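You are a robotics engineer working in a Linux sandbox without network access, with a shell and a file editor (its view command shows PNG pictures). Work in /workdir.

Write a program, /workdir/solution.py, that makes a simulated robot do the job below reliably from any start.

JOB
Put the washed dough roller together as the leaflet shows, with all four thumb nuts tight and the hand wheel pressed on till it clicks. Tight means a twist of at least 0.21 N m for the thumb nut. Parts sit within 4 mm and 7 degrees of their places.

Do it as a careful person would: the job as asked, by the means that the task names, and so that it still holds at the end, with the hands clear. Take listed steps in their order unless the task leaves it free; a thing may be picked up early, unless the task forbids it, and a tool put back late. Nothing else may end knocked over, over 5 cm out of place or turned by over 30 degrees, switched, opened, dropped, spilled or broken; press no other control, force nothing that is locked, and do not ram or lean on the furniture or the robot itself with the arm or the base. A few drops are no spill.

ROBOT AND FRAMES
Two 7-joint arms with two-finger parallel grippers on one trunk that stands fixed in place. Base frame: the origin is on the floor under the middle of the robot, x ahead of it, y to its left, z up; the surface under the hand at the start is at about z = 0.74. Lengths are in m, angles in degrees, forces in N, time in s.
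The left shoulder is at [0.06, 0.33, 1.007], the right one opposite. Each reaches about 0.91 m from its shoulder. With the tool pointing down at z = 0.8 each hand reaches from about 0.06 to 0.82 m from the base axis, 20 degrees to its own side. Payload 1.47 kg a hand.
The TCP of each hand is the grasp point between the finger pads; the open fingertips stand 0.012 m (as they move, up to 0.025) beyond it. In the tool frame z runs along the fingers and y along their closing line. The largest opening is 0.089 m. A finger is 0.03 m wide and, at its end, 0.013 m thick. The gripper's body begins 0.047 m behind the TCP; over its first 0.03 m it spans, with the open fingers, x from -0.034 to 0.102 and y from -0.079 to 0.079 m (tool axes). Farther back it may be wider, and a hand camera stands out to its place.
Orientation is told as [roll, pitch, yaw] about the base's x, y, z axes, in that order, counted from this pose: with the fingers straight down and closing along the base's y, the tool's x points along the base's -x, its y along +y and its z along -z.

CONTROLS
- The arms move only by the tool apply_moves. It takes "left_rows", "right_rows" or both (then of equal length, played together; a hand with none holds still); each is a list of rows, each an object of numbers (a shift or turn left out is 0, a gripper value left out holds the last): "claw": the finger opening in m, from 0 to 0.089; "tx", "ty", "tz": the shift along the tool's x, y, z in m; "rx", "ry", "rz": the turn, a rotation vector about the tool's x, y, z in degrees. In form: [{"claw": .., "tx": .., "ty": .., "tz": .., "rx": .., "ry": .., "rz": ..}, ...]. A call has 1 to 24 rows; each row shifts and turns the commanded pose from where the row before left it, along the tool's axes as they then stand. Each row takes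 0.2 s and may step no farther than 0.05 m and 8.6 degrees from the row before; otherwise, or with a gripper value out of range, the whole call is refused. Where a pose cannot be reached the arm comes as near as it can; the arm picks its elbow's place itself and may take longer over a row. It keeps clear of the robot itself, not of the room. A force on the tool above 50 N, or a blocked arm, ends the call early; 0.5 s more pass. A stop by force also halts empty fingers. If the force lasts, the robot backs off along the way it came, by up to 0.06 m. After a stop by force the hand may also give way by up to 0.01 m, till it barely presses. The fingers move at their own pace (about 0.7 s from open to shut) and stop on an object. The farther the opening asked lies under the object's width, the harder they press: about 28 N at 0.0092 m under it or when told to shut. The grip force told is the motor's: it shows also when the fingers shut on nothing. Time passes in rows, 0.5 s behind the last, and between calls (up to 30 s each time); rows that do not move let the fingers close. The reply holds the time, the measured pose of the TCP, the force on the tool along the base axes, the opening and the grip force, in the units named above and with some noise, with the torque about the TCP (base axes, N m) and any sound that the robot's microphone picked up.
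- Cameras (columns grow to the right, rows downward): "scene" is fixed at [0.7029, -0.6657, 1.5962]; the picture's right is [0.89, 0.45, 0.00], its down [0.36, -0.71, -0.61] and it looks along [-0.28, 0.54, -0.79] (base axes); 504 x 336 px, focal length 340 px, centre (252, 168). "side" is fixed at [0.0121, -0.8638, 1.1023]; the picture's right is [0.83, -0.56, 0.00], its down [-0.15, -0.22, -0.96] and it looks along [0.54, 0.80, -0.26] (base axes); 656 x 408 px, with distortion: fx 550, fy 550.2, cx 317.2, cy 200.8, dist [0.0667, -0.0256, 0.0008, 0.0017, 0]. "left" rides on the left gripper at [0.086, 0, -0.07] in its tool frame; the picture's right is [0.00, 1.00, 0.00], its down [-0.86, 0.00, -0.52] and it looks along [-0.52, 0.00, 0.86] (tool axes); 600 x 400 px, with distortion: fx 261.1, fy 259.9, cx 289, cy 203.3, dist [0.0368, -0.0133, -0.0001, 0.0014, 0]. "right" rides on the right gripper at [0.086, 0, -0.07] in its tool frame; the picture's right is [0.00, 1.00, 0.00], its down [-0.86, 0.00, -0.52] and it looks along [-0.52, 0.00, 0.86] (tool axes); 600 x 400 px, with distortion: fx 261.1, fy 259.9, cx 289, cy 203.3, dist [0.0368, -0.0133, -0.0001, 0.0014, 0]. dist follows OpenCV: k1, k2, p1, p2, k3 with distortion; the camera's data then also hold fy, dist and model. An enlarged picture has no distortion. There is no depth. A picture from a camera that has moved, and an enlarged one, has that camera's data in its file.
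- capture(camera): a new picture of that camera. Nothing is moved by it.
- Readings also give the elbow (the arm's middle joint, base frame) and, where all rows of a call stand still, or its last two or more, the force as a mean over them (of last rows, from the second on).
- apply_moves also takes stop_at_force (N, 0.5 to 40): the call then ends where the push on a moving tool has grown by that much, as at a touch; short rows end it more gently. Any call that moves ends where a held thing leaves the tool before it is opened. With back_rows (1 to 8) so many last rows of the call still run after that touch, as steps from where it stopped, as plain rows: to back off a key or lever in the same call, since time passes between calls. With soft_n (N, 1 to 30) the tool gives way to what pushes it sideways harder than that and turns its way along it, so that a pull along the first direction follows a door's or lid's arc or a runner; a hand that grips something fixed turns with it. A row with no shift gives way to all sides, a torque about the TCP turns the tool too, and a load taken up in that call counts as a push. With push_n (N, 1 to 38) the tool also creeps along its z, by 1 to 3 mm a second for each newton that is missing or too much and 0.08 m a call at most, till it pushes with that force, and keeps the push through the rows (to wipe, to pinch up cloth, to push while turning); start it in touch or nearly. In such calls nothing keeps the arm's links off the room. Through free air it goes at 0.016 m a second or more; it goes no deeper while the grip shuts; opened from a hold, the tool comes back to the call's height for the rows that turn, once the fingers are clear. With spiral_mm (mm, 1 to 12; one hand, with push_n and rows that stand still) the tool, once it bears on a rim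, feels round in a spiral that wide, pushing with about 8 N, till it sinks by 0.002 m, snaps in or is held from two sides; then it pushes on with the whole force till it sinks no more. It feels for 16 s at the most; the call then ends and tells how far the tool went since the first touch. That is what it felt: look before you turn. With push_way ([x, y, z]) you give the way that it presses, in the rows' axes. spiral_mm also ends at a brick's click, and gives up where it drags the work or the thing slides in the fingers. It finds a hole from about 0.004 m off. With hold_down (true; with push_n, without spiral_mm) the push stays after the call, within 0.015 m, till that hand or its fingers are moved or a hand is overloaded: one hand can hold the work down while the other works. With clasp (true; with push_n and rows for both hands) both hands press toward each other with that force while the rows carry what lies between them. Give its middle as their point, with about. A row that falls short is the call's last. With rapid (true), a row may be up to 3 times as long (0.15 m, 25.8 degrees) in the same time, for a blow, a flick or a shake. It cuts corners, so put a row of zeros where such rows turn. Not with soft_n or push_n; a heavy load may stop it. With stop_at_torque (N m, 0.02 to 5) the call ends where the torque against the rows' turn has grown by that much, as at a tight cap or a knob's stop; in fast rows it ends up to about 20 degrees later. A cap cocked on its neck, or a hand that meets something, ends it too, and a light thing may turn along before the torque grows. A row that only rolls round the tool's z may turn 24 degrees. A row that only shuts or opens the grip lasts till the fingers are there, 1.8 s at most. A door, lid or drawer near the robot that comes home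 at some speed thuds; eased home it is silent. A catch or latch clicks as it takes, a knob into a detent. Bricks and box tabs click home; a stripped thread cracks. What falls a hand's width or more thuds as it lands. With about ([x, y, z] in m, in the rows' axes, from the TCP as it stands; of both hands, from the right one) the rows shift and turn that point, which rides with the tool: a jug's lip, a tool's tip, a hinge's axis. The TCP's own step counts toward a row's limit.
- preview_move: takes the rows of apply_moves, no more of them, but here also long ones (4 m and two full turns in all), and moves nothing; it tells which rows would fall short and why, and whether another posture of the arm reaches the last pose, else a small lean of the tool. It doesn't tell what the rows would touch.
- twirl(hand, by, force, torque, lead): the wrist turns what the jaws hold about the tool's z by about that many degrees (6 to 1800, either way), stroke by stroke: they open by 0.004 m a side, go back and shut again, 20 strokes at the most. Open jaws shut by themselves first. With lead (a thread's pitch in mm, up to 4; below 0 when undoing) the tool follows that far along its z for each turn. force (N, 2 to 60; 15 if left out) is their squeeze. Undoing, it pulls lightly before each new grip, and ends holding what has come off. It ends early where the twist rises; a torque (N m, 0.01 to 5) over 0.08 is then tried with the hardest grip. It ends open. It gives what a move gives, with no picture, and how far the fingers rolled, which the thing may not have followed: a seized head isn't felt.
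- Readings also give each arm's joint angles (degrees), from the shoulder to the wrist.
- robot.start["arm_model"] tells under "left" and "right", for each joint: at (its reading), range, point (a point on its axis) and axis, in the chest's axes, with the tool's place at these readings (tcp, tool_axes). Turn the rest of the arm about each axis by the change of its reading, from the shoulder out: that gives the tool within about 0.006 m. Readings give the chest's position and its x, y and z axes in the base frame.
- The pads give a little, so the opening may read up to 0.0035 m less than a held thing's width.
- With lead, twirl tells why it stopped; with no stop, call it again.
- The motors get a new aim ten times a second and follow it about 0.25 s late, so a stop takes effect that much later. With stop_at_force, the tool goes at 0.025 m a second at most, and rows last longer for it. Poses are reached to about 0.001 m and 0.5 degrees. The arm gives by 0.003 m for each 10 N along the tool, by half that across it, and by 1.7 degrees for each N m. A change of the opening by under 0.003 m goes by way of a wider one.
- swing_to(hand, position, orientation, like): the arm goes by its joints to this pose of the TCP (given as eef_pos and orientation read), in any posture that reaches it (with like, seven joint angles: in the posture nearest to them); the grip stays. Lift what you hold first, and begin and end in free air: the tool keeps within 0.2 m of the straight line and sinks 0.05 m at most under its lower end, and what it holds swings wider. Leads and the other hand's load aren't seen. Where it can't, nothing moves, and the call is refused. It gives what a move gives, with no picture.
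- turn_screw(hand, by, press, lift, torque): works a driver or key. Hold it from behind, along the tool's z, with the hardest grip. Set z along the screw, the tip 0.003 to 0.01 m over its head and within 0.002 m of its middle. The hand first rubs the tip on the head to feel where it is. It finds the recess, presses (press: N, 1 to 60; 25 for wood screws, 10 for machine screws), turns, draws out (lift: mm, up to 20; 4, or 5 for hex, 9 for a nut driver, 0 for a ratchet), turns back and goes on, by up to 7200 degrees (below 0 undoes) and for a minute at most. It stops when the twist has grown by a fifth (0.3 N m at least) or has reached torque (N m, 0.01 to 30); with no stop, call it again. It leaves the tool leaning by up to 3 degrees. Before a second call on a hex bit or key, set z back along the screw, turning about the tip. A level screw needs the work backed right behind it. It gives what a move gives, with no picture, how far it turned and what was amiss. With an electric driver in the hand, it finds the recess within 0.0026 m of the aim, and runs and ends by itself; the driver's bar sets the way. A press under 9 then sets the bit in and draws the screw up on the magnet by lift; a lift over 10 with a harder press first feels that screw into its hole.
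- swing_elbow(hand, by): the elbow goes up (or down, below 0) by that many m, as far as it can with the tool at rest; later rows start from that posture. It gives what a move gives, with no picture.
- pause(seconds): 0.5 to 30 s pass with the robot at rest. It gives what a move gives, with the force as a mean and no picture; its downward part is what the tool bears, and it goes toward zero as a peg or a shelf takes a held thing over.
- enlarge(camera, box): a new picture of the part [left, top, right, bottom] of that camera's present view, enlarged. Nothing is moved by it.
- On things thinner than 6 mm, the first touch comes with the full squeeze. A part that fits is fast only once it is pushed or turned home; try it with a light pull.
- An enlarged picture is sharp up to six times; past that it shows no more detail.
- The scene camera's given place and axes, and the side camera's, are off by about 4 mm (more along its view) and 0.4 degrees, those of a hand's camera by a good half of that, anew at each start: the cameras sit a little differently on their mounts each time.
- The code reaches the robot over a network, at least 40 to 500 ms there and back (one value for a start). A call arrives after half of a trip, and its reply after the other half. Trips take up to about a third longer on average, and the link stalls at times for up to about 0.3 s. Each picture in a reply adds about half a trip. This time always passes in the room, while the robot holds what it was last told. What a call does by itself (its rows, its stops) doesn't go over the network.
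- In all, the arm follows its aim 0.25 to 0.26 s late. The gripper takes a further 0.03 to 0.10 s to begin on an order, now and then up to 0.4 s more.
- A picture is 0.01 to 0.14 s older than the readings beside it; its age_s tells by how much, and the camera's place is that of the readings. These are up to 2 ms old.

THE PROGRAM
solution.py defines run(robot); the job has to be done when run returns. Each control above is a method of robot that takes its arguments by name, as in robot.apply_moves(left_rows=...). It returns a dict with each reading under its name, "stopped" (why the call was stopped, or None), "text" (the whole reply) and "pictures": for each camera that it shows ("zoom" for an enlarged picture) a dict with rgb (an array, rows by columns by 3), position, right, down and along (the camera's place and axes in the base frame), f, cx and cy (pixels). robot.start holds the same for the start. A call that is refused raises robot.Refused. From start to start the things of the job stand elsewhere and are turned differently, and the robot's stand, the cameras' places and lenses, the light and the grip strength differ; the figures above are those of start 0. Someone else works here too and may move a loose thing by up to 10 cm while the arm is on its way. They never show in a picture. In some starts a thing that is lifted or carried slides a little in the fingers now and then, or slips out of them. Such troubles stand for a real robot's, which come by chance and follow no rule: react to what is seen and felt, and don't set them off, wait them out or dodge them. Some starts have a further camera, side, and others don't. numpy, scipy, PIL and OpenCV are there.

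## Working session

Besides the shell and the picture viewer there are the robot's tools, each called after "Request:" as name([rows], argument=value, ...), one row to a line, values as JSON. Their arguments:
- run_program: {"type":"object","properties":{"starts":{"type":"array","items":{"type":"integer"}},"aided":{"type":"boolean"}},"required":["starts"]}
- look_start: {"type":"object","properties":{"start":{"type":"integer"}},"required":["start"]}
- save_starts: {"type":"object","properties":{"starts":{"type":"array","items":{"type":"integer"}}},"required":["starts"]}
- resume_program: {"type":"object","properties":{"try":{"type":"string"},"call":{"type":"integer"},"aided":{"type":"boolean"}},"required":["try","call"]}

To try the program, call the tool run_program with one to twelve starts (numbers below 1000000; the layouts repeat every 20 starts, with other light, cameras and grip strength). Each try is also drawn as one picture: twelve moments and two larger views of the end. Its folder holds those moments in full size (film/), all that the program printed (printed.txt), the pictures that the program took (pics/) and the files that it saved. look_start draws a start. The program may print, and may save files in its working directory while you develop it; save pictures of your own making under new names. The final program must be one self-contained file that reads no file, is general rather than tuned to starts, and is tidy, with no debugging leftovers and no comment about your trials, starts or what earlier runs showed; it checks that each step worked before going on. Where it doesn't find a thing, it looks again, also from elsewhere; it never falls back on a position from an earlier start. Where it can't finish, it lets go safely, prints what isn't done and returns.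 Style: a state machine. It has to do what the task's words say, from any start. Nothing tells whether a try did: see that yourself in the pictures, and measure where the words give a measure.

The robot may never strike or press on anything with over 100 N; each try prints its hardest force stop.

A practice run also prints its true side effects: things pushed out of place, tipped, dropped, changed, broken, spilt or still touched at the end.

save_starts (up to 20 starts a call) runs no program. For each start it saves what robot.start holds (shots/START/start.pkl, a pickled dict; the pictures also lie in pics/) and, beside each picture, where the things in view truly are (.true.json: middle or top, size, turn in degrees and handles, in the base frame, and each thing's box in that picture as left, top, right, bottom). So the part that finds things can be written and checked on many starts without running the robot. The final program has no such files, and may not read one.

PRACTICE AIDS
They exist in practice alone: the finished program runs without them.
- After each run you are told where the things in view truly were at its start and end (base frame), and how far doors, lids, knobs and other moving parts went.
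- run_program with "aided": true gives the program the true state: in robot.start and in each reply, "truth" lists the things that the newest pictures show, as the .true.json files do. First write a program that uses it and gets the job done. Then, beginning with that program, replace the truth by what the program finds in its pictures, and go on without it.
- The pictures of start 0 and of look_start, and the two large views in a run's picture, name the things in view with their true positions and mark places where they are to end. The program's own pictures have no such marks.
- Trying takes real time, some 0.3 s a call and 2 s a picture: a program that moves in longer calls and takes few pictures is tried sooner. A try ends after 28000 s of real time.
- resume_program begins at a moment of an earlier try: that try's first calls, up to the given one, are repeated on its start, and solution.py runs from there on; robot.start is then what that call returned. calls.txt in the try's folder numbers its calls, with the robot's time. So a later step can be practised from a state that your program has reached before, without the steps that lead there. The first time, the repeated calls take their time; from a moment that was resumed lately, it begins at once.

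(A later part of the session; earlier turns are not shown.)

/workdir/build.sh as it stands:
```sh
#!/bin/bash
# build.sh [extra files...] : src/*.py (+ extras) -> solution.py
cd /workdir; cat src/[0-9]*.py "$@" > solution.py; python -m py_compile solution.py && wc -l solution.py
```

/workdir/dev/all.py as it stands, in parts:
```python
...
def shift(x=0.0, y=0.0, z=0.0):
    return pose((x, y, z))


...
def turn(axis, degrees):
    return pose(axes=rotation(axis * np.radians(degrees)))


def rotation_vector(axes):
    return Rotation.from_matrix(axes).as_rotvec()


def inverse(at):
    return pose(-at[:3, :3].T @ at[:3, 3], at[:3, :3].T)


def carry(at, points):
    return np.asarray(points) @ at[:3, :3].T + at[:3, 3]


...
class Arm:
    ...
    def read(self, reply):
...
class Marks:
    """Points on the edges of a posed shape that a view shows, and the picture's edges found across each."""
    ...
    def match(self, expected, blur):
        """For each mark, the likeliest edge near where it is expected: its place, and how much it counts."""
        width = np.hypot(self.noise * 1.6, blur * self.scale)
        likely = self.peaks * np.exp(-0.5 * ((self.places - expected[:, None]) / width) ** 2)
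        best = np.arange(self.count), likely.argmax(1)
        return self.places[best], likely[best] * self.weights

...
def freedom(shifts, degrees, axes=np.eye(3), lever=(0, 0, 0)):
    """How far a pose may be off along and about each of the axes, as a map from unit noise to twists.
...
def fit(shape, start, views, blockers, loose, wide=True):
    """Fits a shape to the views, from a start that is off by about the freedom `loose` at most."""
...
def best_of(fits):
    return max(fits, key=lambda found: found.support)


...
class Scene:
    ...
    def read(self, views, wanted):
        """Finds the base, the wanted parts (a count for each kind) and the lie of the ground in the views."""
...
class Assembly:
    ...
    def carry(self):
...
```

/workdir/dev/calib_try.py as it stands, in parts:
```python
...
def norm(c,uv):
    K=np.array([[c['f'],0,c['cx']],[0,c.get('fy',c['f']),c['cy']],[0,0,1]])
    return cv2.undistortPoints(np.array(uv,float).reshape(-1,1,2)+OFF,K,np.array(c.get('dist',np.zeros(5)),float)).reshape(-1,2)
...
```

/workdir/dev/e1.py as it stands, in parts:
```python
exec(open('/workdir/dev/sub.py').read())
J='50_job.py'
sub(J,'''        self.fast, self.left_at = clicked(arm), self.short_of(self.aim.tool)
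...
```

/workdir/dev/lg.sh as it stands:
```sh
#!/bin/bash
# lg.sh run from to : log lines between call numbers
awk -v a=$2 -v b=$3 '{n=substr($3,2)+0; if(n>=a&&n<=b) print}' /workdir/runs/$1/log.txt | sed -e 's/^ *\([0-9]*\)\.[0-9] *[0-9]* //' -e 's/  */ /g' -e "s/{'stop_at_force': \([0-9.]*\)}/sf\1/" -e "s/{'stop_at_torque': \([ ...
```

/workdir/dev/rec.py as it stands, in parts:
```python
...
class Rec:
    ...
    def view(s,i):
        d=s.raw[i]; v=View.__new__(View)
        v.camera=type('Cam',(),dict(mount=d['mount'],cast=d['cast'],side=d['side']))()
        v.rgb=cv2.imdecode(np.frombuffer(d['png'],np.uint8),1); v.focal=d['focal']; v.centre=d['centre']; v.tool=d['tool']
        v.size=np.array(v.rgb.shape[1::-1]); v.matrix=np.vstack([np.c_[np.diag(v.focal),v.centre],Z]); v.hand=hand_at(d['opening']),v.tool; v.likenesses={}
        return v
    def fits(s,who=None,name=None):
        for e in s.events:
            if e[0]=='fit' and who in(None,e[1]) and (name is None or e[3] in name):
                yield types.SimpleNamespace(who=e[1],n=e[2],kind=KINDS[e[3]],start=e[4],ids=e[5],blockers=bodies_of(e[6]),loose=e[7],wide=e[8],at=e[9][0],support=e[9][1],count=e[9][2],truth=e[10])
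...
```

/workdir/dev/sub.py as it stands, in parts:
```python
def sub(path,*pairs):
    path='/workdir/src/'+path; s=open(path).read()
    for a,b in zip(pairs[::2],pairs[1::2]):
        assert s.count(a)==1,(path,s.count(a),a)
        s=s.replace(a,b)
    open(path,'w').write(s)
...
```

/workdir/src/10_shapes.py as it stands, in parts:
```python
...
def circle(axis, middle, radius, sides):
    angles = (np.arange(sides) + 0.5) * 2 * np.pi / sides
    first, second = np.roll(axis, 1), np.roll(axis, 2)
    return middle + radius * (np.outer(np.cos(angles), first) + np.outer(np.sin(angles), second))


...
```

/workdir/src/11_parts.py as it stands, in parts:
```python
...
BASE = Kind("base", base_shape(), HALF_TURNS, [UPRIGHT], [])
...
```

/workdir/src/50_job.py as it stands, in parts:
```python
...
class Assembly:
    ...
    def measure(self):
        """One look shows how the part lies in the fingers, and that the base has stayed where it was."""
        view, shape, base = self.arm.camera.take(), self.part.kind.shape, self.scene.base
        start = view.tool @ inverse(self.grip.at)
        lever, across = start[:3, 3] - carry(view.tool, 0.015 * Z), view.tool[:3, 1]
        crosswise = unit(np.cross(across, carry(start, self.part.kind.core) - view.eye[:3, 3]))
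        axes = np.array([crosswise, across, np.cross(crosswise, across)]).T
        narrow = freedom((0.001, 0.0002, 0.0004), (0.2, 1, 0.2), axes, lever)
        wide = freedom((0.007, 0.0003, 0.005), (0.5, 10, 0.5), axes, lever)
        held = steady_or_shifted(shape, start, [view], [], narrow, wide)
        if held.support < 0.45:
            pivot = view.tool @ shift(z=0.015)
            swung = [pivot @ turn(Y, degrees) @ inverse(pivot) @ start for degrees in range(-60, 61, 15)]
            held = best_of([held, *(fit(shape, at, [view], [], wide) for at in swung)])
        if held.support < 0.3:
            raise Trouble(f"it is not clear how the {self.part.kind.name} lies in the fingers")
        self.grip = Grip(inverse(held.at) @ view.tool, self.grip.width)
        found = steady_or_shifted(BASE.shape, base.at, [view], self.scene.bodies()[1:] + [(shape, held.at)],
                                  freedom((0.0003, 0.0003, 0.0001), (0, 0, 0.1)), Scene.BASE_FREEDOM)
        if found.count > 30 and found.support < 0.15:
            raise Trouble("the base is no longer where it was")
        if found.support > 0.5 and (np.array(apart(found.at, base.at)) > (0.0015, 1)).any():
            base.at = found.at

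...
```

```bash
cd /workdir && cat dev/rec.py dev/shim.py && W=170 dev/lg.sh 021_start26 1 400 | grep -n -i -A12 -B12 "not clear\|swung\|shift" | head -80
```

```text
"""load rec.pkl of a run"""
exec(open('/workdir/dev/off.py').read())
class Rec:
    def __init__(s,run):
        s.run=run; s.raw={}; s.events=[]; s.cache={}
        f=open(f'/workdir/runs/{run}/rec.pkl','rb')
        while True:
            try: e=pickle.load(f)
            except Exception: break
            if e[0]=='view': s.raw[e[1]]=e[2]
            else: s.events.append(e)
    def view(s,i):
        d=s.raw[i]; v=View.__new__(View)
        v.camera=type('Cam',(),dict(mount=d['mount'],cast=d['cast'],side=d['side']))()
        v.rgb=cv2.imdecode(np.frombuffer(d['png'],np.uint8),1); v.focal=d['focal']; v.centre=d['centre']; v.tool=d['tool']
        v.size=np.array(v.rgb.shape[1::-1]); v.matrix=np.vstack([np.c_[np.diag(v.focal),v.centre],Z]); v.hand=hand_at(d['opening']),v.tool; v.likenesses={}
        return v
    def fits(s,who=None,name=None):
        for e in s.events:
            if e[0]=='fit' and who in(None,e[1]) and (name is None or e[3] in name):
                yield types.SimpleNamespace(who=e[1],n=e[2],kind=KINDS[e[3]],start=e[4],ids=e[5],blockers=bodies_of(e[6]),loose=e[7],wide=e[8],at=e[9][0],support=e[9][1],count=e[9][2],truth=e[10])
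    def orients(s):
        for e in s.events:
            if e[0]=='orient': yield types.SimpleNamespace(n=e[1],kind=KINDS[e[2]],start=e[3],exact=e[4],ids=e[5],blockers=bodies_of(e[6]),at=e[7][0],support=e[7][1],count=e[7][2],truth=e[8])
def bodies_of(l): return [(KINDS[n[5:]].bulk if n.startswith('bulk:') else KINDS[n].shape,a) for n,a in l]
def crop(v,shape,at,blockers=(),size=440,pad=.25,marks=True):
    px=v.project(carry(at,shape.corners)); lo,hi=px.min(0),px.max(0); lo=np.maximum(lo,0); hi=np.minimum(hi,v.size); c=(lo+hi)/2; h=max((hi-lo).max()*(.5+pad),10); k=size/(2*h)
    M=np.array([[k,0,size/2-k*c[0]],[0,k,size/2-k*c[1]]]); im=cv2.warpAffine(v.rgb,M,(size,size),flags=cv2.INTER_CUBIC)
    m=Marks(v,shape,at,list(blockers),.002,2000)
    if m.count>=8 and marks:
        pl,w=m.match(np.zeros(m.count),0)
        for u,ww in zip(m.pixels@M[:,:2].T+M[:,2],w/np.maximum(m.weights,.01)): cv2.circle(im,(int(u[0]*16),int(u[1]*16)),20,(0,255,255) if ww>.3 else (255,0,255),-1,cv2.LINE_AA,4)
    return im
def truth_err(kind,at,truth):
    ts=[t for t in truth if KINDS.get(t['name']) is kind]; c=carry(at,kind.shape.middle)
    d=min([c-t['centre'] for t in ts],key=np.linalg.norm,default=np.ones(3))
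    return d*1000 if np.linalg.norm(d)<.03 else np.full(3,np.nan)


# ================= dev shim (logging only) =================
import pickle as _pk, time as _tm, sys as _sys, traceback as _tb, resource as _rs
np.set_printoptions(suppress=True, precision=1, linewidth=200)
_KINDS = (BASE, FRAME, STEEL_ROLLER, WOODEN_ROLLER, GAP_BLOCK, TOP_BLOCK, FEED_TABLE, BAR, NUT, WHEEL)
_S = dict(t=0.0, truth=[], n=0, t0=_tm.time(), job=None, pic=0)
_log = open('log.txt', 'w'); _rec = open('rec.pkl', 'wb')
def _L(*a):
    print(f"{_S['t']:7.1f} {_tm.time()-_S['t0']:5.0f} #{_S['n']}", *a, file=_log, flush=True)
def _name(shape):
    for k in _KINDS:
        if k.shape is shape: return k.name
        if 'bulk' in k.__dict__ and k.bulk is shape: return 'bulk:' + k.name
def _vid(v):
    if not hasattr(v, 'vid'):
        v.vid = _S['pic'] = _S['pic'] + 1
        _pk.dump(('view', v.vid, dict(png=cv2.imencode('.png', v.rgb, [cv2.IMWRITE_PNG_COMPRESSION, 1])[1].tobytes(), focal=v.focal, centre=v.centre, tool=v.tool, mount=v.camera.mount,
                 cast=v.camera.cast, side=v.camera.arm.side, opening=2 * abs(v.hand[0].solids[0].corners[:, 1]).min())), _rec)
    return v.vid
def _err(name, at):
    k = [k for k in _KINDS if k.name == name][0]
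    ts = [t for t in _S['truth'] if t['name'] == ('roller base' if k is BASE else name)]
    if not ts: return ''
    c = carry(at, k.shape.middle); t = min(ts, key=lambda t: np.linalg.norm(c - t['centre']))
    if np.linalg.norm(c - t['centre']) > .03: return 'err -'
    return f"err {1000*(c-t['centre'])} yaw {(heading(at)-t['yaw']+45)%90-45:.1f} tilt {np.degrees(np.arccos(np.clip(at[2,2],-1,1))):.1f}/{t['tilt']}"
class _Proxy:
    def __init__(s, r): s._r = r; s.Refused = r.Refused; s.start = r.start
    def __getattr__(s, name):
        f = getattr(s._r, name)
        def call(**kw):
            _S['n'] += 1
            try: r = f(**kw)
            except s.Refused as e:
                _L('   REFUSED', name, e, kw); raise
            _S['t'] = r.get('time_s', _S['t'])
            if r.get('truth') is not None and r.get('pictures'): _S['truth'] = r['truth']
            h = 'left' if 'left_rows' in kw or kw.get('hand') == 'left' else 'right'
            if name == 'preview_move':
                if 'fall short' in r['text']: _L('   preview', r['text'][:300])
            elif 'time_s' in r:
                rows = kw.get(h + '_rows', []); opts = {k: v for k, v in kw.items() if 'rows' not in k}
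                extra = [l for l in r['text'].split('\n') if not l.startswith(('time_s', 'left_', 'right_', 'chest', 'left joints', 'right joints', 'truth'))]
                _L(f"     {h[0]} {len(rows)}r {opts or ''} p{np.array(r[h+'_eef_pos'])*1000} o{np.array(r[h+'_orientation'])} F{np.array(r.get(h+'_mean force', r[h+'_wrist_force']))} T{r[h+'_ft_torque']} w{r[h+'_width']*1000:.1f} e{np.array(r[h+'_elbow'])*100}", *extra, 'KEY heard' if r.get('heard') else '')
            if r.get('pictures') and name not in ('capture', 'enlarge'): _L('   (pictures in reply)', list(r['pictures']))
            return r
        return call
_fit = fit
def fit(shape, start, views, blockers, loose, wide=True):
    found = _fit(shape, start, views, blockers, loose, wide)
    who = _sys._getframe(1).f_code.co_name
    if who == "steady_or_shifted":
        who = "measure" if _sys._getframe(2).f_code.co_name == "measure" else "check"
    if who not in ('orient', 'find_large', 'calibrate'):
        ids = [_vid(v) for v in views]
        _pk.dump(('fit', who, _S['n'], _name(shape), start, ids, [(_name(s), a) for s, a in blockers], loose, wide, (found.at, found.support, found.count), _S['truth']), _rec); _rec.flush()
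        tw = twist_between(start, found.at)
        _L(f"  fit {who} {_name(shape)} v{ids if len(ids)<5 else len(ids)} sup {found.support:.2f} n {found.count} d{1000*(carry(found.at,shape.middle)-carry(start,shape.middle))} r{np.degrees(tw[3:])}", _err(_name(shape), found.at))
    return found
_orient = Scene.orient
def _o(self, thing, views):
    t0 = _tm.process_time(); found = _orient(self, thing, views); ids = [_vid(v) for v in views]
    _pk.dump(('orient', _S['n'], thing.kind.name, thing.at, thing.exact, ids, [(_name(s), a) for s, a in self.bodies(thing)], (found.at, found.support, found.count), _S['truth']), _rec); _rec.flush()
    _L(f"  orient {thing.kind.name} v{ids} sup {found.support:.2f} n {found.count} d{1000*(carry(found.at,thing.kind.core)-thing.middle)} z{found.at[2,:3]*10}", _err(thing.kind.name, found.at), f'{_tm.process_time()-t0:.1f}s')
    return found
Scene.orient = _o
_read = Scene.read
def _r(self, views, wanted):
    _pk.dump(('survey', _S['n'], [_vid(v) for v in views], {k.name: n for k, n in wanted.items()}, self.base and self.base.at, [LEAFLET.index(s) for s in self.fitted]), _rec); _rec.flush()
    _read(self, views, wanted)
    _pk.dump(('ground', cv2.imencode('.png', self.ground.heights.view(np.uint16))[1].tobytes(), self.front), _rec)
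    _L('  scene', [(t.kind.name, (t.middle * 1000).round().astype(int).tolist()) for t in [self.base] + self.loose], 'front', self.front)
Scene.read = _r
def _wrap(name):
    f = getattr(Assembly, name)
    def g(self):
        _L(name.upper(), self.part and self.part.kind.name); t0 = _tm.process_time()
        try: r = f(self)
        except Exception as e:
            _L('TROUBLE', name, repr(e)); raise
        if name == 'plan':
            p = self.plan_made
            _L(f"  plan {p.arm.side} cost {p.cost:.1f} grip p{p.grip.at[:3,3]*1000} z{p.grip.at[:3,2]} w{p.grip.width} open {p.pick.opening:.3f} pick {p.pick.cost:.1f} goal {p.goal.step.seat[:3,3]*1000 if p.goal.step else ('RELAY', p.goal.at[:3,3]*1000)} {_tm.process_time()-t0:.1f}s")
        if name == 'choose' and globals().get('STOP_AFTER', 99) <= len(self.scene.fitted): return State.FINISH
        return r
    setattr(Assembly, name, g)
for _s in State:
    if _s is not State.END: _wrap(_s.name.lower())
def run(robot):
    try: Assembly(_Proxy(robot)).run()
    except Exception:
        _L(_tb.format_exc()); print(_tb.format_exc()[-900:])
    print(f"sim {_S['t']:.0f} s, real {_tm.time()-_S['t0']:.0f} s, cpu {_tm.process_time():.0f} s, {_S['n']} calls, {_rs.getrusage(0).ru_maxrss//1000} MB")
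    _log.close(); _rec.close()
237-#152 fit pick feed table v[36] sup 0.68 n 134 d[-0.3 0.6 -0.3] r[-0.1 -0.1 -0.2] 
238-#152 fit pick feed table v[36] sup 0.68 n 134 d[-0. 0. -0.] r[-0. -0. -0.] 
239-#153 l 8r sf5 p[521. 249. 794.4] o(-0.1 -10.2 -175.5) F[0.3 0.2 -0.2] w23.7 
240-#154 l 6r sf5 p[519.5 248. 786.3] o(-0.4 -9.8 -175.9) F[0.2 0.2 -0.3] w23.7 
241-#155 l 1r p[519.5 248. 786.4] o(-0.4 -9.8 -175.9) F[-0.3 -0.1 0.1] w5.9 
242-#156 l 6r p[519.3 246.4 811.3] o(-0.4 -9.8 -176. ) F[0.1 0.2 -0.6] w5.9 
243-#156 CARRY feed table
244-#157 l 8r p[516.6 246.5 963.2] o(-0.4 -9.8 -176. ) F[-0.1 0.1 -0.7] w5.9 
245-#158 l swing p[367.6 -21.7 965.6] o(0. -10. 118.5) F[0. 1. -0.4] w5.9 
246-#159 l 3r p[368. -21.4 961. ] o(-0.1 -10.1 118.4) F[-0.3 0. -1. ] w5.9 
247-#160 fit measure feed table v[37] sup 0.10 n 109 d[-0.5 0.6 -0.1] r[1.4 0.9 0.2] 
248-#160 fit measure feed table v[37] sup 0.23 n 211 d[5. -8.9 -4.6] r[-15. -7.9 0. ] 
249:#160 TROUBLE carry Trouble('it is not clear how the feed table lies in the fingers')
250-#160 SET_DOWN feed table
251-#161 l swing p[519.3 249.2 962.7] o(-0.2 -9.9 -175.4) F[-0.3 0.2 -1.4] w5.9 
252-#162 l 7r p[520.1 248. 843.3] o(-0.2 -9.9 -175.6) F[0.5 -0.2 -1.2] w5.9 
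253-#163 l 7r sf3 p[519.5 248.7 795.3] o(-0.1 -10. -176. ) F[0.1 0.2 -1.1] w5.9 
254-#164 l 13r sf3 p[519.8 248. 786.4] o(-0.1 -9.9 -175.9) F[-0.7 0.6 0.3] w5.9 STOP
255-#165 l 1r p[519.4 248.6 786.4] o(-0.1 -9.9 -175.9) F[-0. -0.1 0.1] w15.0 
256-#166 l 7r p[518.7 247. 832.2] o(-0.1 -9.9 -175.9) F[0.2 0.3 0.3] w15.0 
257-#166 RECOVER feed table
258-#167 l 14r p[520. 248.3 1009.2] o(-0.1 -9.9 -175.9) F[0. 0.1 0.4] w15.0 
259-#167 SURVEY feed table
260-#168 l swing p[608.8 368.1 1048. ] o(0. -7.8 79.9) F[0. -0.1 -0.9] w15.0 
261-#169 l 1r p[608.7 367.9 1048.1] o(0. -7.8 80. ) F[-0.2 0. 0.1] w88.7 
```

```bash
cd /workdir && cat dev/off.py && cat > dev/t_sw.py <<'EOF'
exec(open('/workdir/dev/rec.py').read())
import time
r=Rec('021_start26'); f=[f for f in r.fits('measure') if f.ids==[37]][0]
v=r.view(37); shape=f.kind.shape; start=f.start
pivot=v.tool@shift(z=0.015); res=[]
t0=time.time()
for deg in range(-60,61,10):
  for dx in (-.012,0,.012):
   for dz in (-.008,0,.008):
    at=pivot@shift(dx,0,dz)@turn(Y,deg)@inverse(pivot)@start
    lever=at[:3,3]-pivot[:3,3]
    loose=freedom((.005,.0003,.004),(.5,5,.5),v.tool[:3,:3],lever)
    g=fit(shape,at,[v],[],loose)
    rel=inverse(pivot)@g.at@inverse(start)@pivot
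    res.append((g.support,g.count,deg,dx,dz,np.degrees(rotation_vector(rel[:3,:3])),rel[:3,3]*1000,g.at))
print(time.time()-t0)
res.sort(key=lambda e:-e[0]*min(e[1],150)**.5)
for e in res[:14]: print('%.2f %d'%e[:2],e[2:5],e[5].round(1),e[6].round(1))
ims=[]
for at in [start]+[e[-1] for e in res[:3]]:
    im=v.rgb.copy(); m=Marks(v,shape,at,[],.002,2000)
    pl,w=m.match(np.zeros(m.count),0)
    for u,ww in zip(m.pixels,w/np.maximum(m.weights,.01)): cv2.circle(im,(int(u[0]*16),int(u[1]*16)),20,(0,255,255) if ww>.3 else (255,0,255),-1,cv2.LINE_AA,4)
    ims.append(im)
cv2.imwrite('/workdir/dev/v.png',np.vstack([np.hstack(ims[:2]),np.hstack(ims[2:])])[...,::-1])
EOF
./build.sh && python3 dev/t_sw.py
```

```text
"""offline helpers: load a survey, draw overlays"""
import pickle,time,glob,sys,types,os,json
open('/workdir/dev/all.py','w').write(''.join(open(f).read() for f in sorted(glob.glob('/workdir/src/[0-9]*.py'))))
exec(compile(open('/workdir/dev/all.py').read(),'/workdir/dev/all.py','exec'))
from PIL import Image
np.set_printoptions(suppress=True,precision=2,linewidth=170)
KINDS={k.name:k for k in (BASE,FRAME,STEEL_ROLLER,WOODEN_ROLLER,GAP_BLOCK,TOP_BLOCK,FEED_TABLE,BAR,NUT,WHEEL)}; KINDS['roller base']=BASE
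def load(path):
    d=pickle.load(open(path,'rb'))
    rb=types.SimpleNamespace(start=d['start'])
    arms={h:Arm(rb,h) for h in ('left','right')}; views=[]; truth={}
    for h,p,rd,tr in d['views']:
        arms[h].read(rd); views.append(View(arms[h].camera,p))
        for t in tr or []: truth[(t['name'],tuple(t['centre']))]=t
    for t in d['start'].get('truth',[]): truth[(t['name'],tuple(t['centre']))]=t
    return arms,views,list(truth.values())
def true_pose(t):
    k=KINDS[t['name']]; c=np.array(t['centre']); yaw=t['yaw']
    if k in(STEEL_ROLLER,WOODEN_ROLLER,WHEEL): yaw=-90+((yaw+90)%180-90)
    T=turn(Z,yaw); return k,moved(T,c-T[:3,:3]@k.shape.middle)
def overlay(v,items,scale=1):
    im=cv2.resize(v.rgb,None,fx=scale,fy=scale,interpolation=cv2.INTER_CUBIC)
    for sh,T in items:
        m=Marks(v,sh,T,[o for o in items if o[1] is not T],.002,2000)
        if m.count>=8:
            pl,w=m.match(np.zeros(m.count),0)
            for u,ww in zip((m.pixels+.5)*scale-.5,w/np.maximum(m.weights,.01)): cv2.circle(im,(int(u[0]*16),int(u[1]*16)),14,(0,255,255) if ww>.3 else (255,0,255),-1,cv2.LINE_AA,4)
    return im
def sheet(ims,cols,path='/workdir/dev/v.png'):
    h=max(i.shape[0] for i in ims); w=max(i.shape[1] for i in ims)
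    out=np.zeros((h*-(-len(ims)//cols),w*cols,3),np.uint8)
    for k,i in enumerate(ims): out[k//cols*h:k//cols*h+i.shape[0],k%cols*w:k%cols*w+i.shape[1]]=i
    Image.fromarray(out).save(path)
def relief_image(r,s=4): return cv2.applyColorMap((np.sqrt(r.heights[::s,::s]/3000).clip(0,1)*255).astype(np.uint8),cv2.COLORMAP_TURBO)[...,::-1].copy()
SURVEY_FILES=sorted(glob.glob('/workdir/runs/009*/survey.pkl'))
2054 solution.py
3.19478440284729
0.52 165 (60, 0.012, 0) [-0.1 62.4 -0.2] [22.  -0.4 -1.5]
0.51 168 (60, 0.012, 0.008) [-0.1 62.5 -0.1] [21.3 -0.3 -0. ]
0.45 137 (-40, -0.012, -0.008) [ -0.2 -53.8   0.3] [-6.9  0.  -6.1]
0.48 123 (-50, 0, -0.008) [ -0.1 -54.2   0.3] [ -3.   -0.1 -10.4]
0.46 133 (-40, 0, -0.008) [ -0.1 -54.2   0.3] [ -2.8  -0.1 -10.1]
0.43 199 (0, 0.012, 0) [-0.5  4.8 -0.2] [22.5 -0.3 -3.7]
0.42 196 (10, 0.012, -0.008) [-0.7  5.5 -0.3] [22.9 -0.3 -5. ]
0.46 126 (-50, -0.012, -0.008) [  0.  -54.2   0.3] [-3.2 -0.1 -9.8]
0.41 232 (10, 0.012, 0.008) [-0.5  7.6 -0.3] [21.9 -0.3 10.7]
0.40 142 (30, -0.012, 0) [-0.2 35.5  0.3] [-14.8  -0.1  -4. ]
0.38 169 (-50, 0, 0) [ -0.2 -54.4   0.3] [-9.2 -0.  -3.5]
0.37 201 (10, 0.012, 0) [-0.7  3.2  0.3] [20.  -0.2 -0.1]
0.37 252 (20, 0.012, 0.008) [-0.8  8.5 -0.4] [20.6  0.  13.5]
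0.36 176 (-40, 0, 0) [ -0.3 -53.9   0.3] [-10.3  -0.   -2.6]
```

View /workdir/dev/v.png

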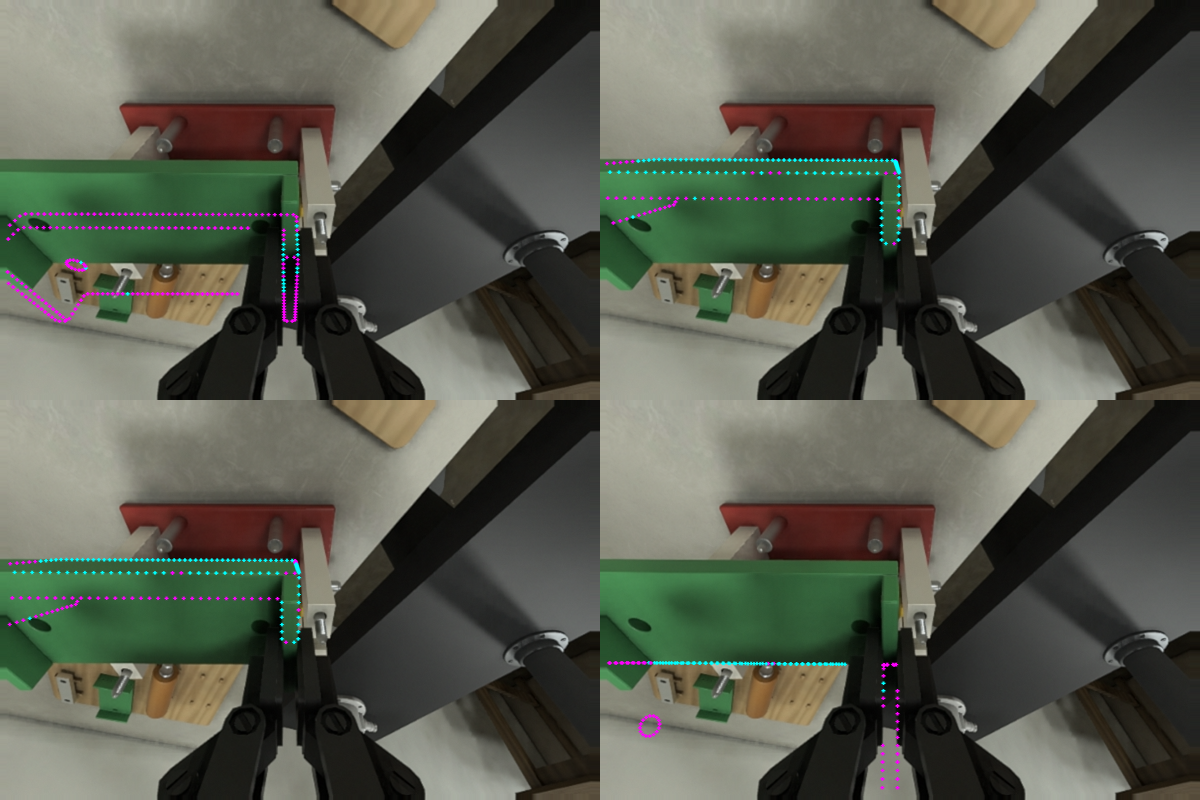

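```bash
cd /workdir && sed -i 's/range(-60,61,10)/range(-30,31,10)/; s/for dx in (-.012,0,.012)/for dx in np.arange(-.04,.041,.01)/' dev/t_sw.py && python3 dev/t_sw.py
```

```text
5.175327777862549
0.71 195 (0, np.float64(0.040000000000000015), -0.008) [-0.8  0.6 -0.2] [30.6 -0.4 -7.1]
0.71 197 (-10, np.float64(0.030000000000000006), -0.008) [-0.8  0.6 -0.2] [30.6 -0.4 -7. ]
0.71 197 (10, np.float64(0.030000000000000006), -0.008) [-0.8  0.6 -0.3] [30.6 -0.4 -7. ]
0.71 197 (0, np.float64(0.030000000000000006), -0.008) [-0.8  0.6 -0.3] [30.6 -0.4 -7.1]
0.71 197 (0, np.float64(0.040000000000000015), 0) [-0.8  0.6 -0.3] [30.6 -0.4 -7. ]
0.71 197 (0, np.float64(0.030000000000000006), 0) [-0.8  0.6 -0.2] [30.6 -0.4 -7. ]
0.71 197 (-10, np.float64(0.030000000000000006), 0) [-0.8  0.5 -0.2] [30.6 -0.4 -6.9]
0.71 197 (0, np.float64(0.02000000000000001), 0) [-0.7  0.5 -0.2] [30.5 -0.4 -6.8]
0.70 198 (-10, np.float64(0.02000000000000001), 0) [-0.8  0.5 -0.2] [30.5 -0.4 -6.8]
0.69 198 (10, np.float64(0.02000000000000001), -0.008) [-0.7  0.3 -0.3] [30.5 -0.4 -6.4]
0.56 205 (-10, np.float64(0.030000000000000006), 0.008) [-1.6 -1.4 -0.7] [30.  -0.4 -4.4]
0.56 195 (-20, np.float64(0.040000000000000015), -0.008) [ -0.8 -31.6  -0.1] [39.2 -0.4  0.6]
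0.56 196 (-20, np.float64(0.030000000000000006), -0.008) [ -0.8 -31.6  -0.1] [39.2 -0.4  0.5]
0.56 195 (-20, np.float64(0.040000000000000015), 0) [ -0.5 -31.5  -0.1] [39.  -0.4  1. ]
```

View /workdir/dev/v.png

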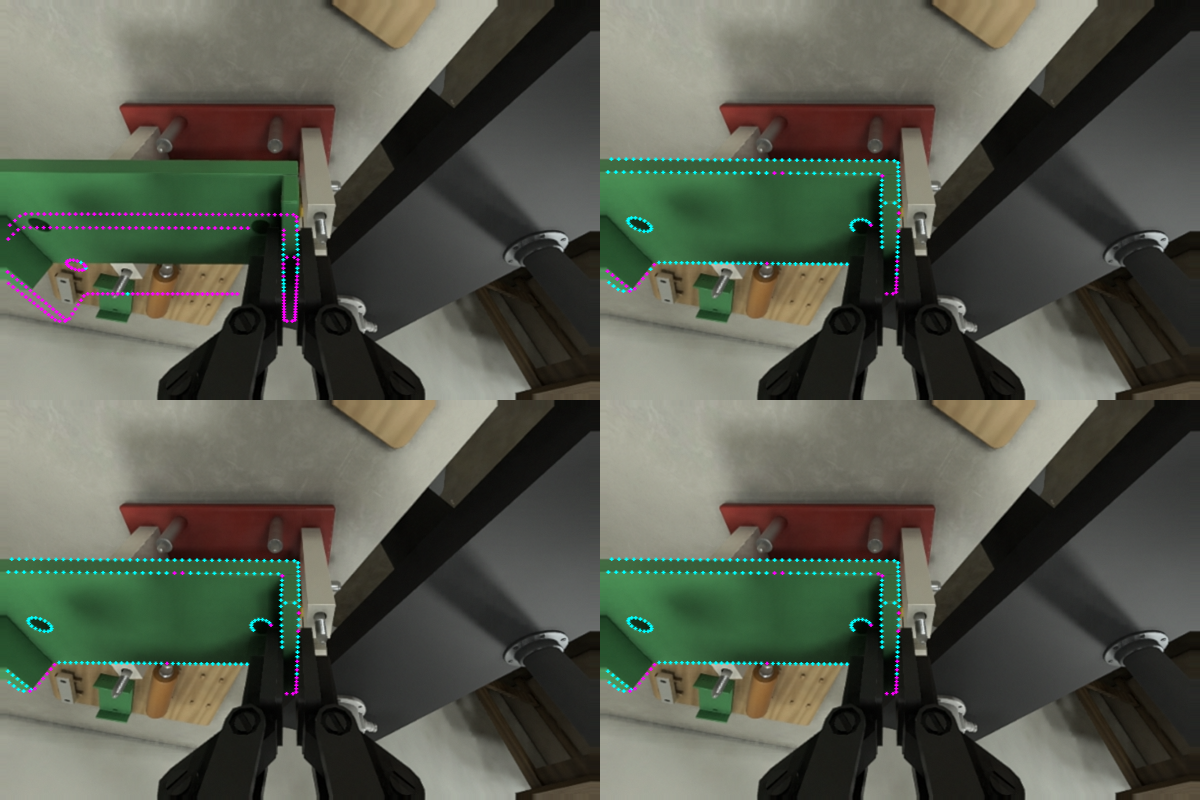

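```bash
cd /workdir && cat > dev/t_sw2.py <<'EOF'
exec(open('/workdir/dev/rec.py').read())
import collections
tab=collections.defaultdict(list)
for run in sys.argv[1:]:
    r=Rec(run); fs=[f for f in r.fits('measure') if f.kind is not BASE]
    for a,b in zip(fs[::2],fs[1::2]):
        v=r.view(a.ids[0]); shape=a.kind.shape; held=b if b.support>1.2*a.support+.03 else a
        pivot=v.tool@shift(z=.015)
        res=[fit(shape,pivot@shift(x)@turn(Y,d)@inverse(pivot)@a.start,[v],[],b.loose) for x in (-.03,-.015,0,.015,.03) for d in (-40,-20,0,20,40)]
        c=lambda at: carry(at,a.kind.core)
        far=[g for g in res if np.linalg.norm(c(g.at)-c(held.at))>.004 and g.count>0]
        g=best_of(far)
        tab[a.kind.name].append((held.support,held.count,g.support,g.count))
        if g.support>held.support: print(run,a.ids,a.kind.name,'%.2f %d far %.2f %d'%tab[a.kind.name][-1],(c(g.at)-c(held.at))*1000)
for k,l in tab.items():
    l=np.array(l); print(k,len(l),'true',np.percentile(l[:,0],(0,10,50,100)),'n',np.percentile(l[:,1],(0,50)),'false',np.percentile(l[:,2],(0,50,90,100)))
EOF
time python3 dev/t_sw2.py 021_start25 021_start26 021_start27 021_start28 021_start29 021_start31
```

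```text
021_start26 [37] feed table 0.23 211 far 0.71 197 [  9.89 -18.25   5.04]
021_start28 [24, 25] steel roller 0.64 319 far 0.74 143 [1.27 1.1  3.91]
021_start28 [65, 66] wooden roller 0.55 308 far 0.59 111 [19.34 21.88 -1.01]
021_start29 [59, 60] wooden roller 0.43 315 far 0.58 135 [ 0.4  -2.28  4.18]
021_start29 [98] top block 0.40 227 far 0.44 205 [-3.75 -0.09 -3.67]
021_start31 [43, 44] feed table 0.74 362 far 0.82 122 [-14.03 104.4   -0.12]
021_start31 [47, 48] wooden roller 0.64 290 far 0.72 130 [1.91 0.13 3.67]
side frame 26 true [0.61 0.66 0.73 0.79] n [100.  195.5] false [0.26 0.44 0.51 0.6 ]
steel roller 12 true [0.53 0.55 0.63 0.7 ] n [140. 229.] false [0.3  0.52 0.58 0.74]
gap block 24 true [0.51 0.53 0.6  0.71] n [105.  164.5] false [0.1  0.31 0.51 0.53]
feed table 26 true [0.23 0.63 0.69 0.8 ] n [114.  243.5] false [0.2  0.5  0.61 0.82]
wooden roller 12 true [0.32 0.36 0.43 0.66] n [137. 226.] false [0.22 0.35 0.61 0.72]
top block 22 true [0.4  0.52 0.58 0.76] n [201.  225.5] false [0.12 0.38 0.51 0.54]
top bar 21 true [0.55 0.65 0.73 0.8 ] n [151. 168.] false [0.5  0.56 0.62 0.67]
thumb nut 44 true [0.57 0.59 0.66 0.77] n [77. 84.] false [0.09 0.33 0.47 0.61]
hand wheel 10 true [0.55 0.56 0.64 0.68] n [193. 237.] false [0.23 0.33 0.43 0.44]
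real	1m57.772s
user	3m28.614s
sys	0m0.422s
```

```bash
cd /workdir && cat dev/sub.py && python3 - <<'EOF'
exec(open('/workdir/dev/sub.py').read())
sub('50_job.py','''        if held.support < 0.45:
            pivot = view.tool @ shift(z=0.015)
            swung = [pivot @ turn(Y, degrees) @ inverse(pivot) @ start for degrees in range(-60, 61, 15)]
            held = best_of([held, *(fit(shape, at, [view], [], wide) for at in swung)])
''','''        pads = view.tool @ shift(z=0.015)
        far_off = best_of(fit(shape, pads @ shift(x) @ turn(Y, degrees) @ inverse(pads) @ start, [view], [], wide)
                          for x in (-0.03, -0.015, 0, 0.015, 0.03) for degrees in (-40, -20, 0, 20, 40))
        if far_off.support > max(0.55, 1.2 * held.support + 0.03):
            held = far_off
''')
EOF
./build.sh && cat dev/t_scene2.py dev/surveys.py && (time python3 dev/t_scene2.py) 2>&1 | tail -40
```

```text
def sub(path,*pairs):
    path='/workdir/src/'+path; s=open(path).read()
    for a,b in zip(pairs[::2],pairs[1::2]):
        assert s.count(a)==1,(path,s.count(a),a)
        s=s.replace(a,b)
    open(path,'w').write(s)
def between(path,a,b,new):
    path='/workdir/src/'+path; s=open(path).read()
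    i=s.index(a); j=s.index(b,i+1) if b else len(s)
    open(path,'w').write(s[:i]+new+s[j:])
2055 solution.py
exec(open('/workdir/dev/surveys.py').read())
for name,views,truth in first_surveys(sys.argv[1:]):
    s=Scene(); t0=time.time(); wanted=collections.Counter(st.kind for st in LEAFLET)
    s.read(views,wanted)
    miss=wanted-collections.Counter(t.kind for t in s.loose)
    def e(t):
        d=truth_err(t.kind,t.at,truth); return f"{t.kind.name[:2]}{np.linalg.norm(d):.1f}"
    print(name,f'{time.time()-t0:.0f}s','MISSING %s'%{k.name:n for k,n in miss.items()} if miss else '',' '.join(e(t) for t in [s.base]+s.loose),flush=True)
"""all recorded first surveys: yields (name, views, truth) with fresh nominal cameras"""
exec(open('/workdir/dev/rec.py').read())
class Cam:
    def __init__(s,cast,side): s.mount,s.cast,s.side=CAMERA_MOUNT,cast,side
def first_surveys(which=None):
    for path in SURVEY_FILES:
        name=path.split('/')[-2]
        if which and name not in which: continue
        arms,views,truth=load(path); yield name,[a.camera.first for a in arms.values()]+views,truth
    for d in sorted(glob.glob('/workdir/runs/*/rec.pkl')):
        run=d.split('/')[-2]
        if run[:3]<'018' or (which and run not in which): continue
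        R=Rec(run); e=[e for e in R.events if e[0]=='survey']
        if not e: continue
        views=[R.view(i) for i in e[0][2]]; cams={}
        for v in views: v.camera=cams.setdefault(v.camera.side,Cam(v.camera.cast,v.camera.side))
        truth={}
        for f in list(R.fits())[:1]:
            for t in f.truth: truth[(t['name'],tuple(t['centre']))]=t
        del R
        yield run,views,list(truth.values())
def mvec(m):
    m=inverse(CAMERA_MOUNT)@m; return np.r_[m[:3,3]*1000,np.degrees(rotation_vector(m[:3,:3]))]
009_start10 21s  ba0.7 si0.7 si0.6 st1.0 fe0.5 fe0.8 wo1.3 to1.7 to1.1 ha14.7 thnan th2.7 thnan th4.3 ga4.7 ga1.8 to6.1 to0.5
009_start11 22s  ba0.6 si0.9 si1.1 st1.5 fe0.4 fe0.7 wo0.8 to0.3 to0.4 ha18.2 thnan thnan th2.7 th2.6 ga0.5 ga1.9 to4.9 to1.3
009_start12 23s  ba0.6 si0.8 si0.7 st1.2 fe0.3 fe0.5 wo1.2 to0.7 to1.0 ha18.3 thnan th4.9 th4.3 thnan ga1.7 ga1.1 to1.5 to0.5
009_start15 24s  ba0.5 si0.1 si0.3 st1.4 fe0.5 fe1.0 wo1.4 to1.0 to1.0 ha18.2 th1.2 thnan th4.1 thnan ga2.1 ga0.5 to2.1 to2.7
009_start18 24s  ba0.8 si0.5 si0.5 st1.5 fe0.4 fe0.6 wo1.4 to1.5 to0.8 ha19.3 thnan thnan th3.8 th6.9 ga1.6 ga3.6 to1.6 to1.5
009_start19 21s  ba0.3 si0.6 si0.7 st0.6 fe0.4 fe0.6 wo0.6 to0.8 to0.7 ha17.6 thnan th1.3 thnan th3.2 ga0.5 ga0.5 to1.8 to4.5
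009_start4 22s  ba0.4 si0.5 si0.6 st0.7 fe0.5 fe0.8 wo0.7 to1.1 to0.4 ha17.4 thnan th2.6 th2.3 thnan ga0.6 ga2.6 to0.8 to0.6
009_start6 21s  ba0.4 si0.8 si1.1 st1.3 fe0.4 fe0.6 wo1.1 to0.5 to0.7 ha19.7 th3.4 th3.4 thnan thnan ga1.4 ga0.9 to2.5 to1.2
009_start7 20s  ba0.5 si0.5 si0.5 st1.1 fe1.0 fe0.2 wo1.2 to1.0 to0.9 ha18.6 thnan th4.0 thnan th5.8 ga0.6 ga0.9 to0.9 to1.4
009_start8 22s  ba0.4 si0.5 si0.7 st1.1 fe0.4 fe0.4 wo1.2 to1.3 to0.9 ha19.0 th1.9 thnan th1.6 thnan ga1.8 ga8.4 to1.1 to0.5
018_start0 22s  ba0.3 si0.3 si0.4 st1.5 fe0.5 fe0.6 wo1.4 to0.6 to0.8 ha16.0 th2.2 thnan th3.1 thnan ga5.9 ga1.2 to1.5 to1.8
018_start10 22s  ba0.3 si1.0 si1.0 st0.9 fe0.5 fe0.7 wo0.7 to0.8 to1.3 ha15.9 thnan thnan th3.9 th4.2 ga8.8 ga1.8 to6.3 to0.5
018_start19 21s  ba0.4 si0.3 si0.5 st1.1 fe0.2 fe0.5 wo0.6 to0.9 to0.7 ha18.7 th1.4 thnan thnan th3.1 ga0.5 ga1.5 to1.1 to4.2
018_start4 25s  ba0.5 si0.5 si0.7 st1.0 fe0.5 fe0.8 wo1.0 to1.2 to0.3 ha17.4 th2.6 th2.3 thnan thnan ga0.6 ga2.2 to1.5 to0.8
020_start1 21s  ba0.6 si0.5 si0.7 st0.9 fe0.1 fe0.4 wo0.9 to1.0 to0.9 ha17.7 thnan th1.6 thnan th5.5 ga9.0 ga0.7 to2.5 to1.6
020_start19 23s  ba0.5 si0.3 si0.7 st1.1 fe0.5 fe0.6 wo1.3 to1.2 to1.2 ha18.7 th1.4 thnan thnan th4.6 ga0.5 ga1.5 to1.8 to4.3
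020_start2 23s  ba0.2 si0.5 si0.6 st0.4 fe0.5 fe0.1 wo1.4 to0.5 to0.8 ha18.7 thnan thnan th5.1 th1.1 ga2.4 ga3.1 to1.5 to4.5
020_start3 23s  ba0.4 si0.9 si1.0 st1.1 fe0.4 fe0.7 wo0.7 to0.7 to0.6 ha18.6 thnan thnan th4.8 th0.9 ga1.6 ga9.4 to2.6 to0.8
021_start25 17s  banan sinan sinan stnan fenan fenan wonan tonan tonan hanan thnan thnan thnan thnan ganan ganan tonan tonan
021_start26 23s  banan sinan sinan stnan fenan fenan wonan tonan tonan hanan thnan thnan thnan thnan ganan ganan tonan tonan
021_start27 18s  banan sinan sinan stnan fenan fenan wonan tonan tonan hanan thnan thnan thnan thnan ganan ganan tonan tonan
021_start28 19s  banan sinan sinan stnan fenan fenan wonan tonan tonan hanan thnan thnan thnan thnan ganan ganan tonan tonan
021_start29 22s  banan sinan sinan stnan fenan fenan wonan tonan tonan hanan thnan thnan thnan thnan ganan ganan tonan tonan
021_start31 23s  banan sinan sinan stnan fenan fenan wonan tonan tonan hanan thnan thnan thnan thnan ganan ganan tonan tonan

real	8m47.763s
user	10m40.436s
sys	0m14.026s
```

```bash
cd /workdir && ./build.sh dev/shim.py
```

```text
2150 solution.py
```

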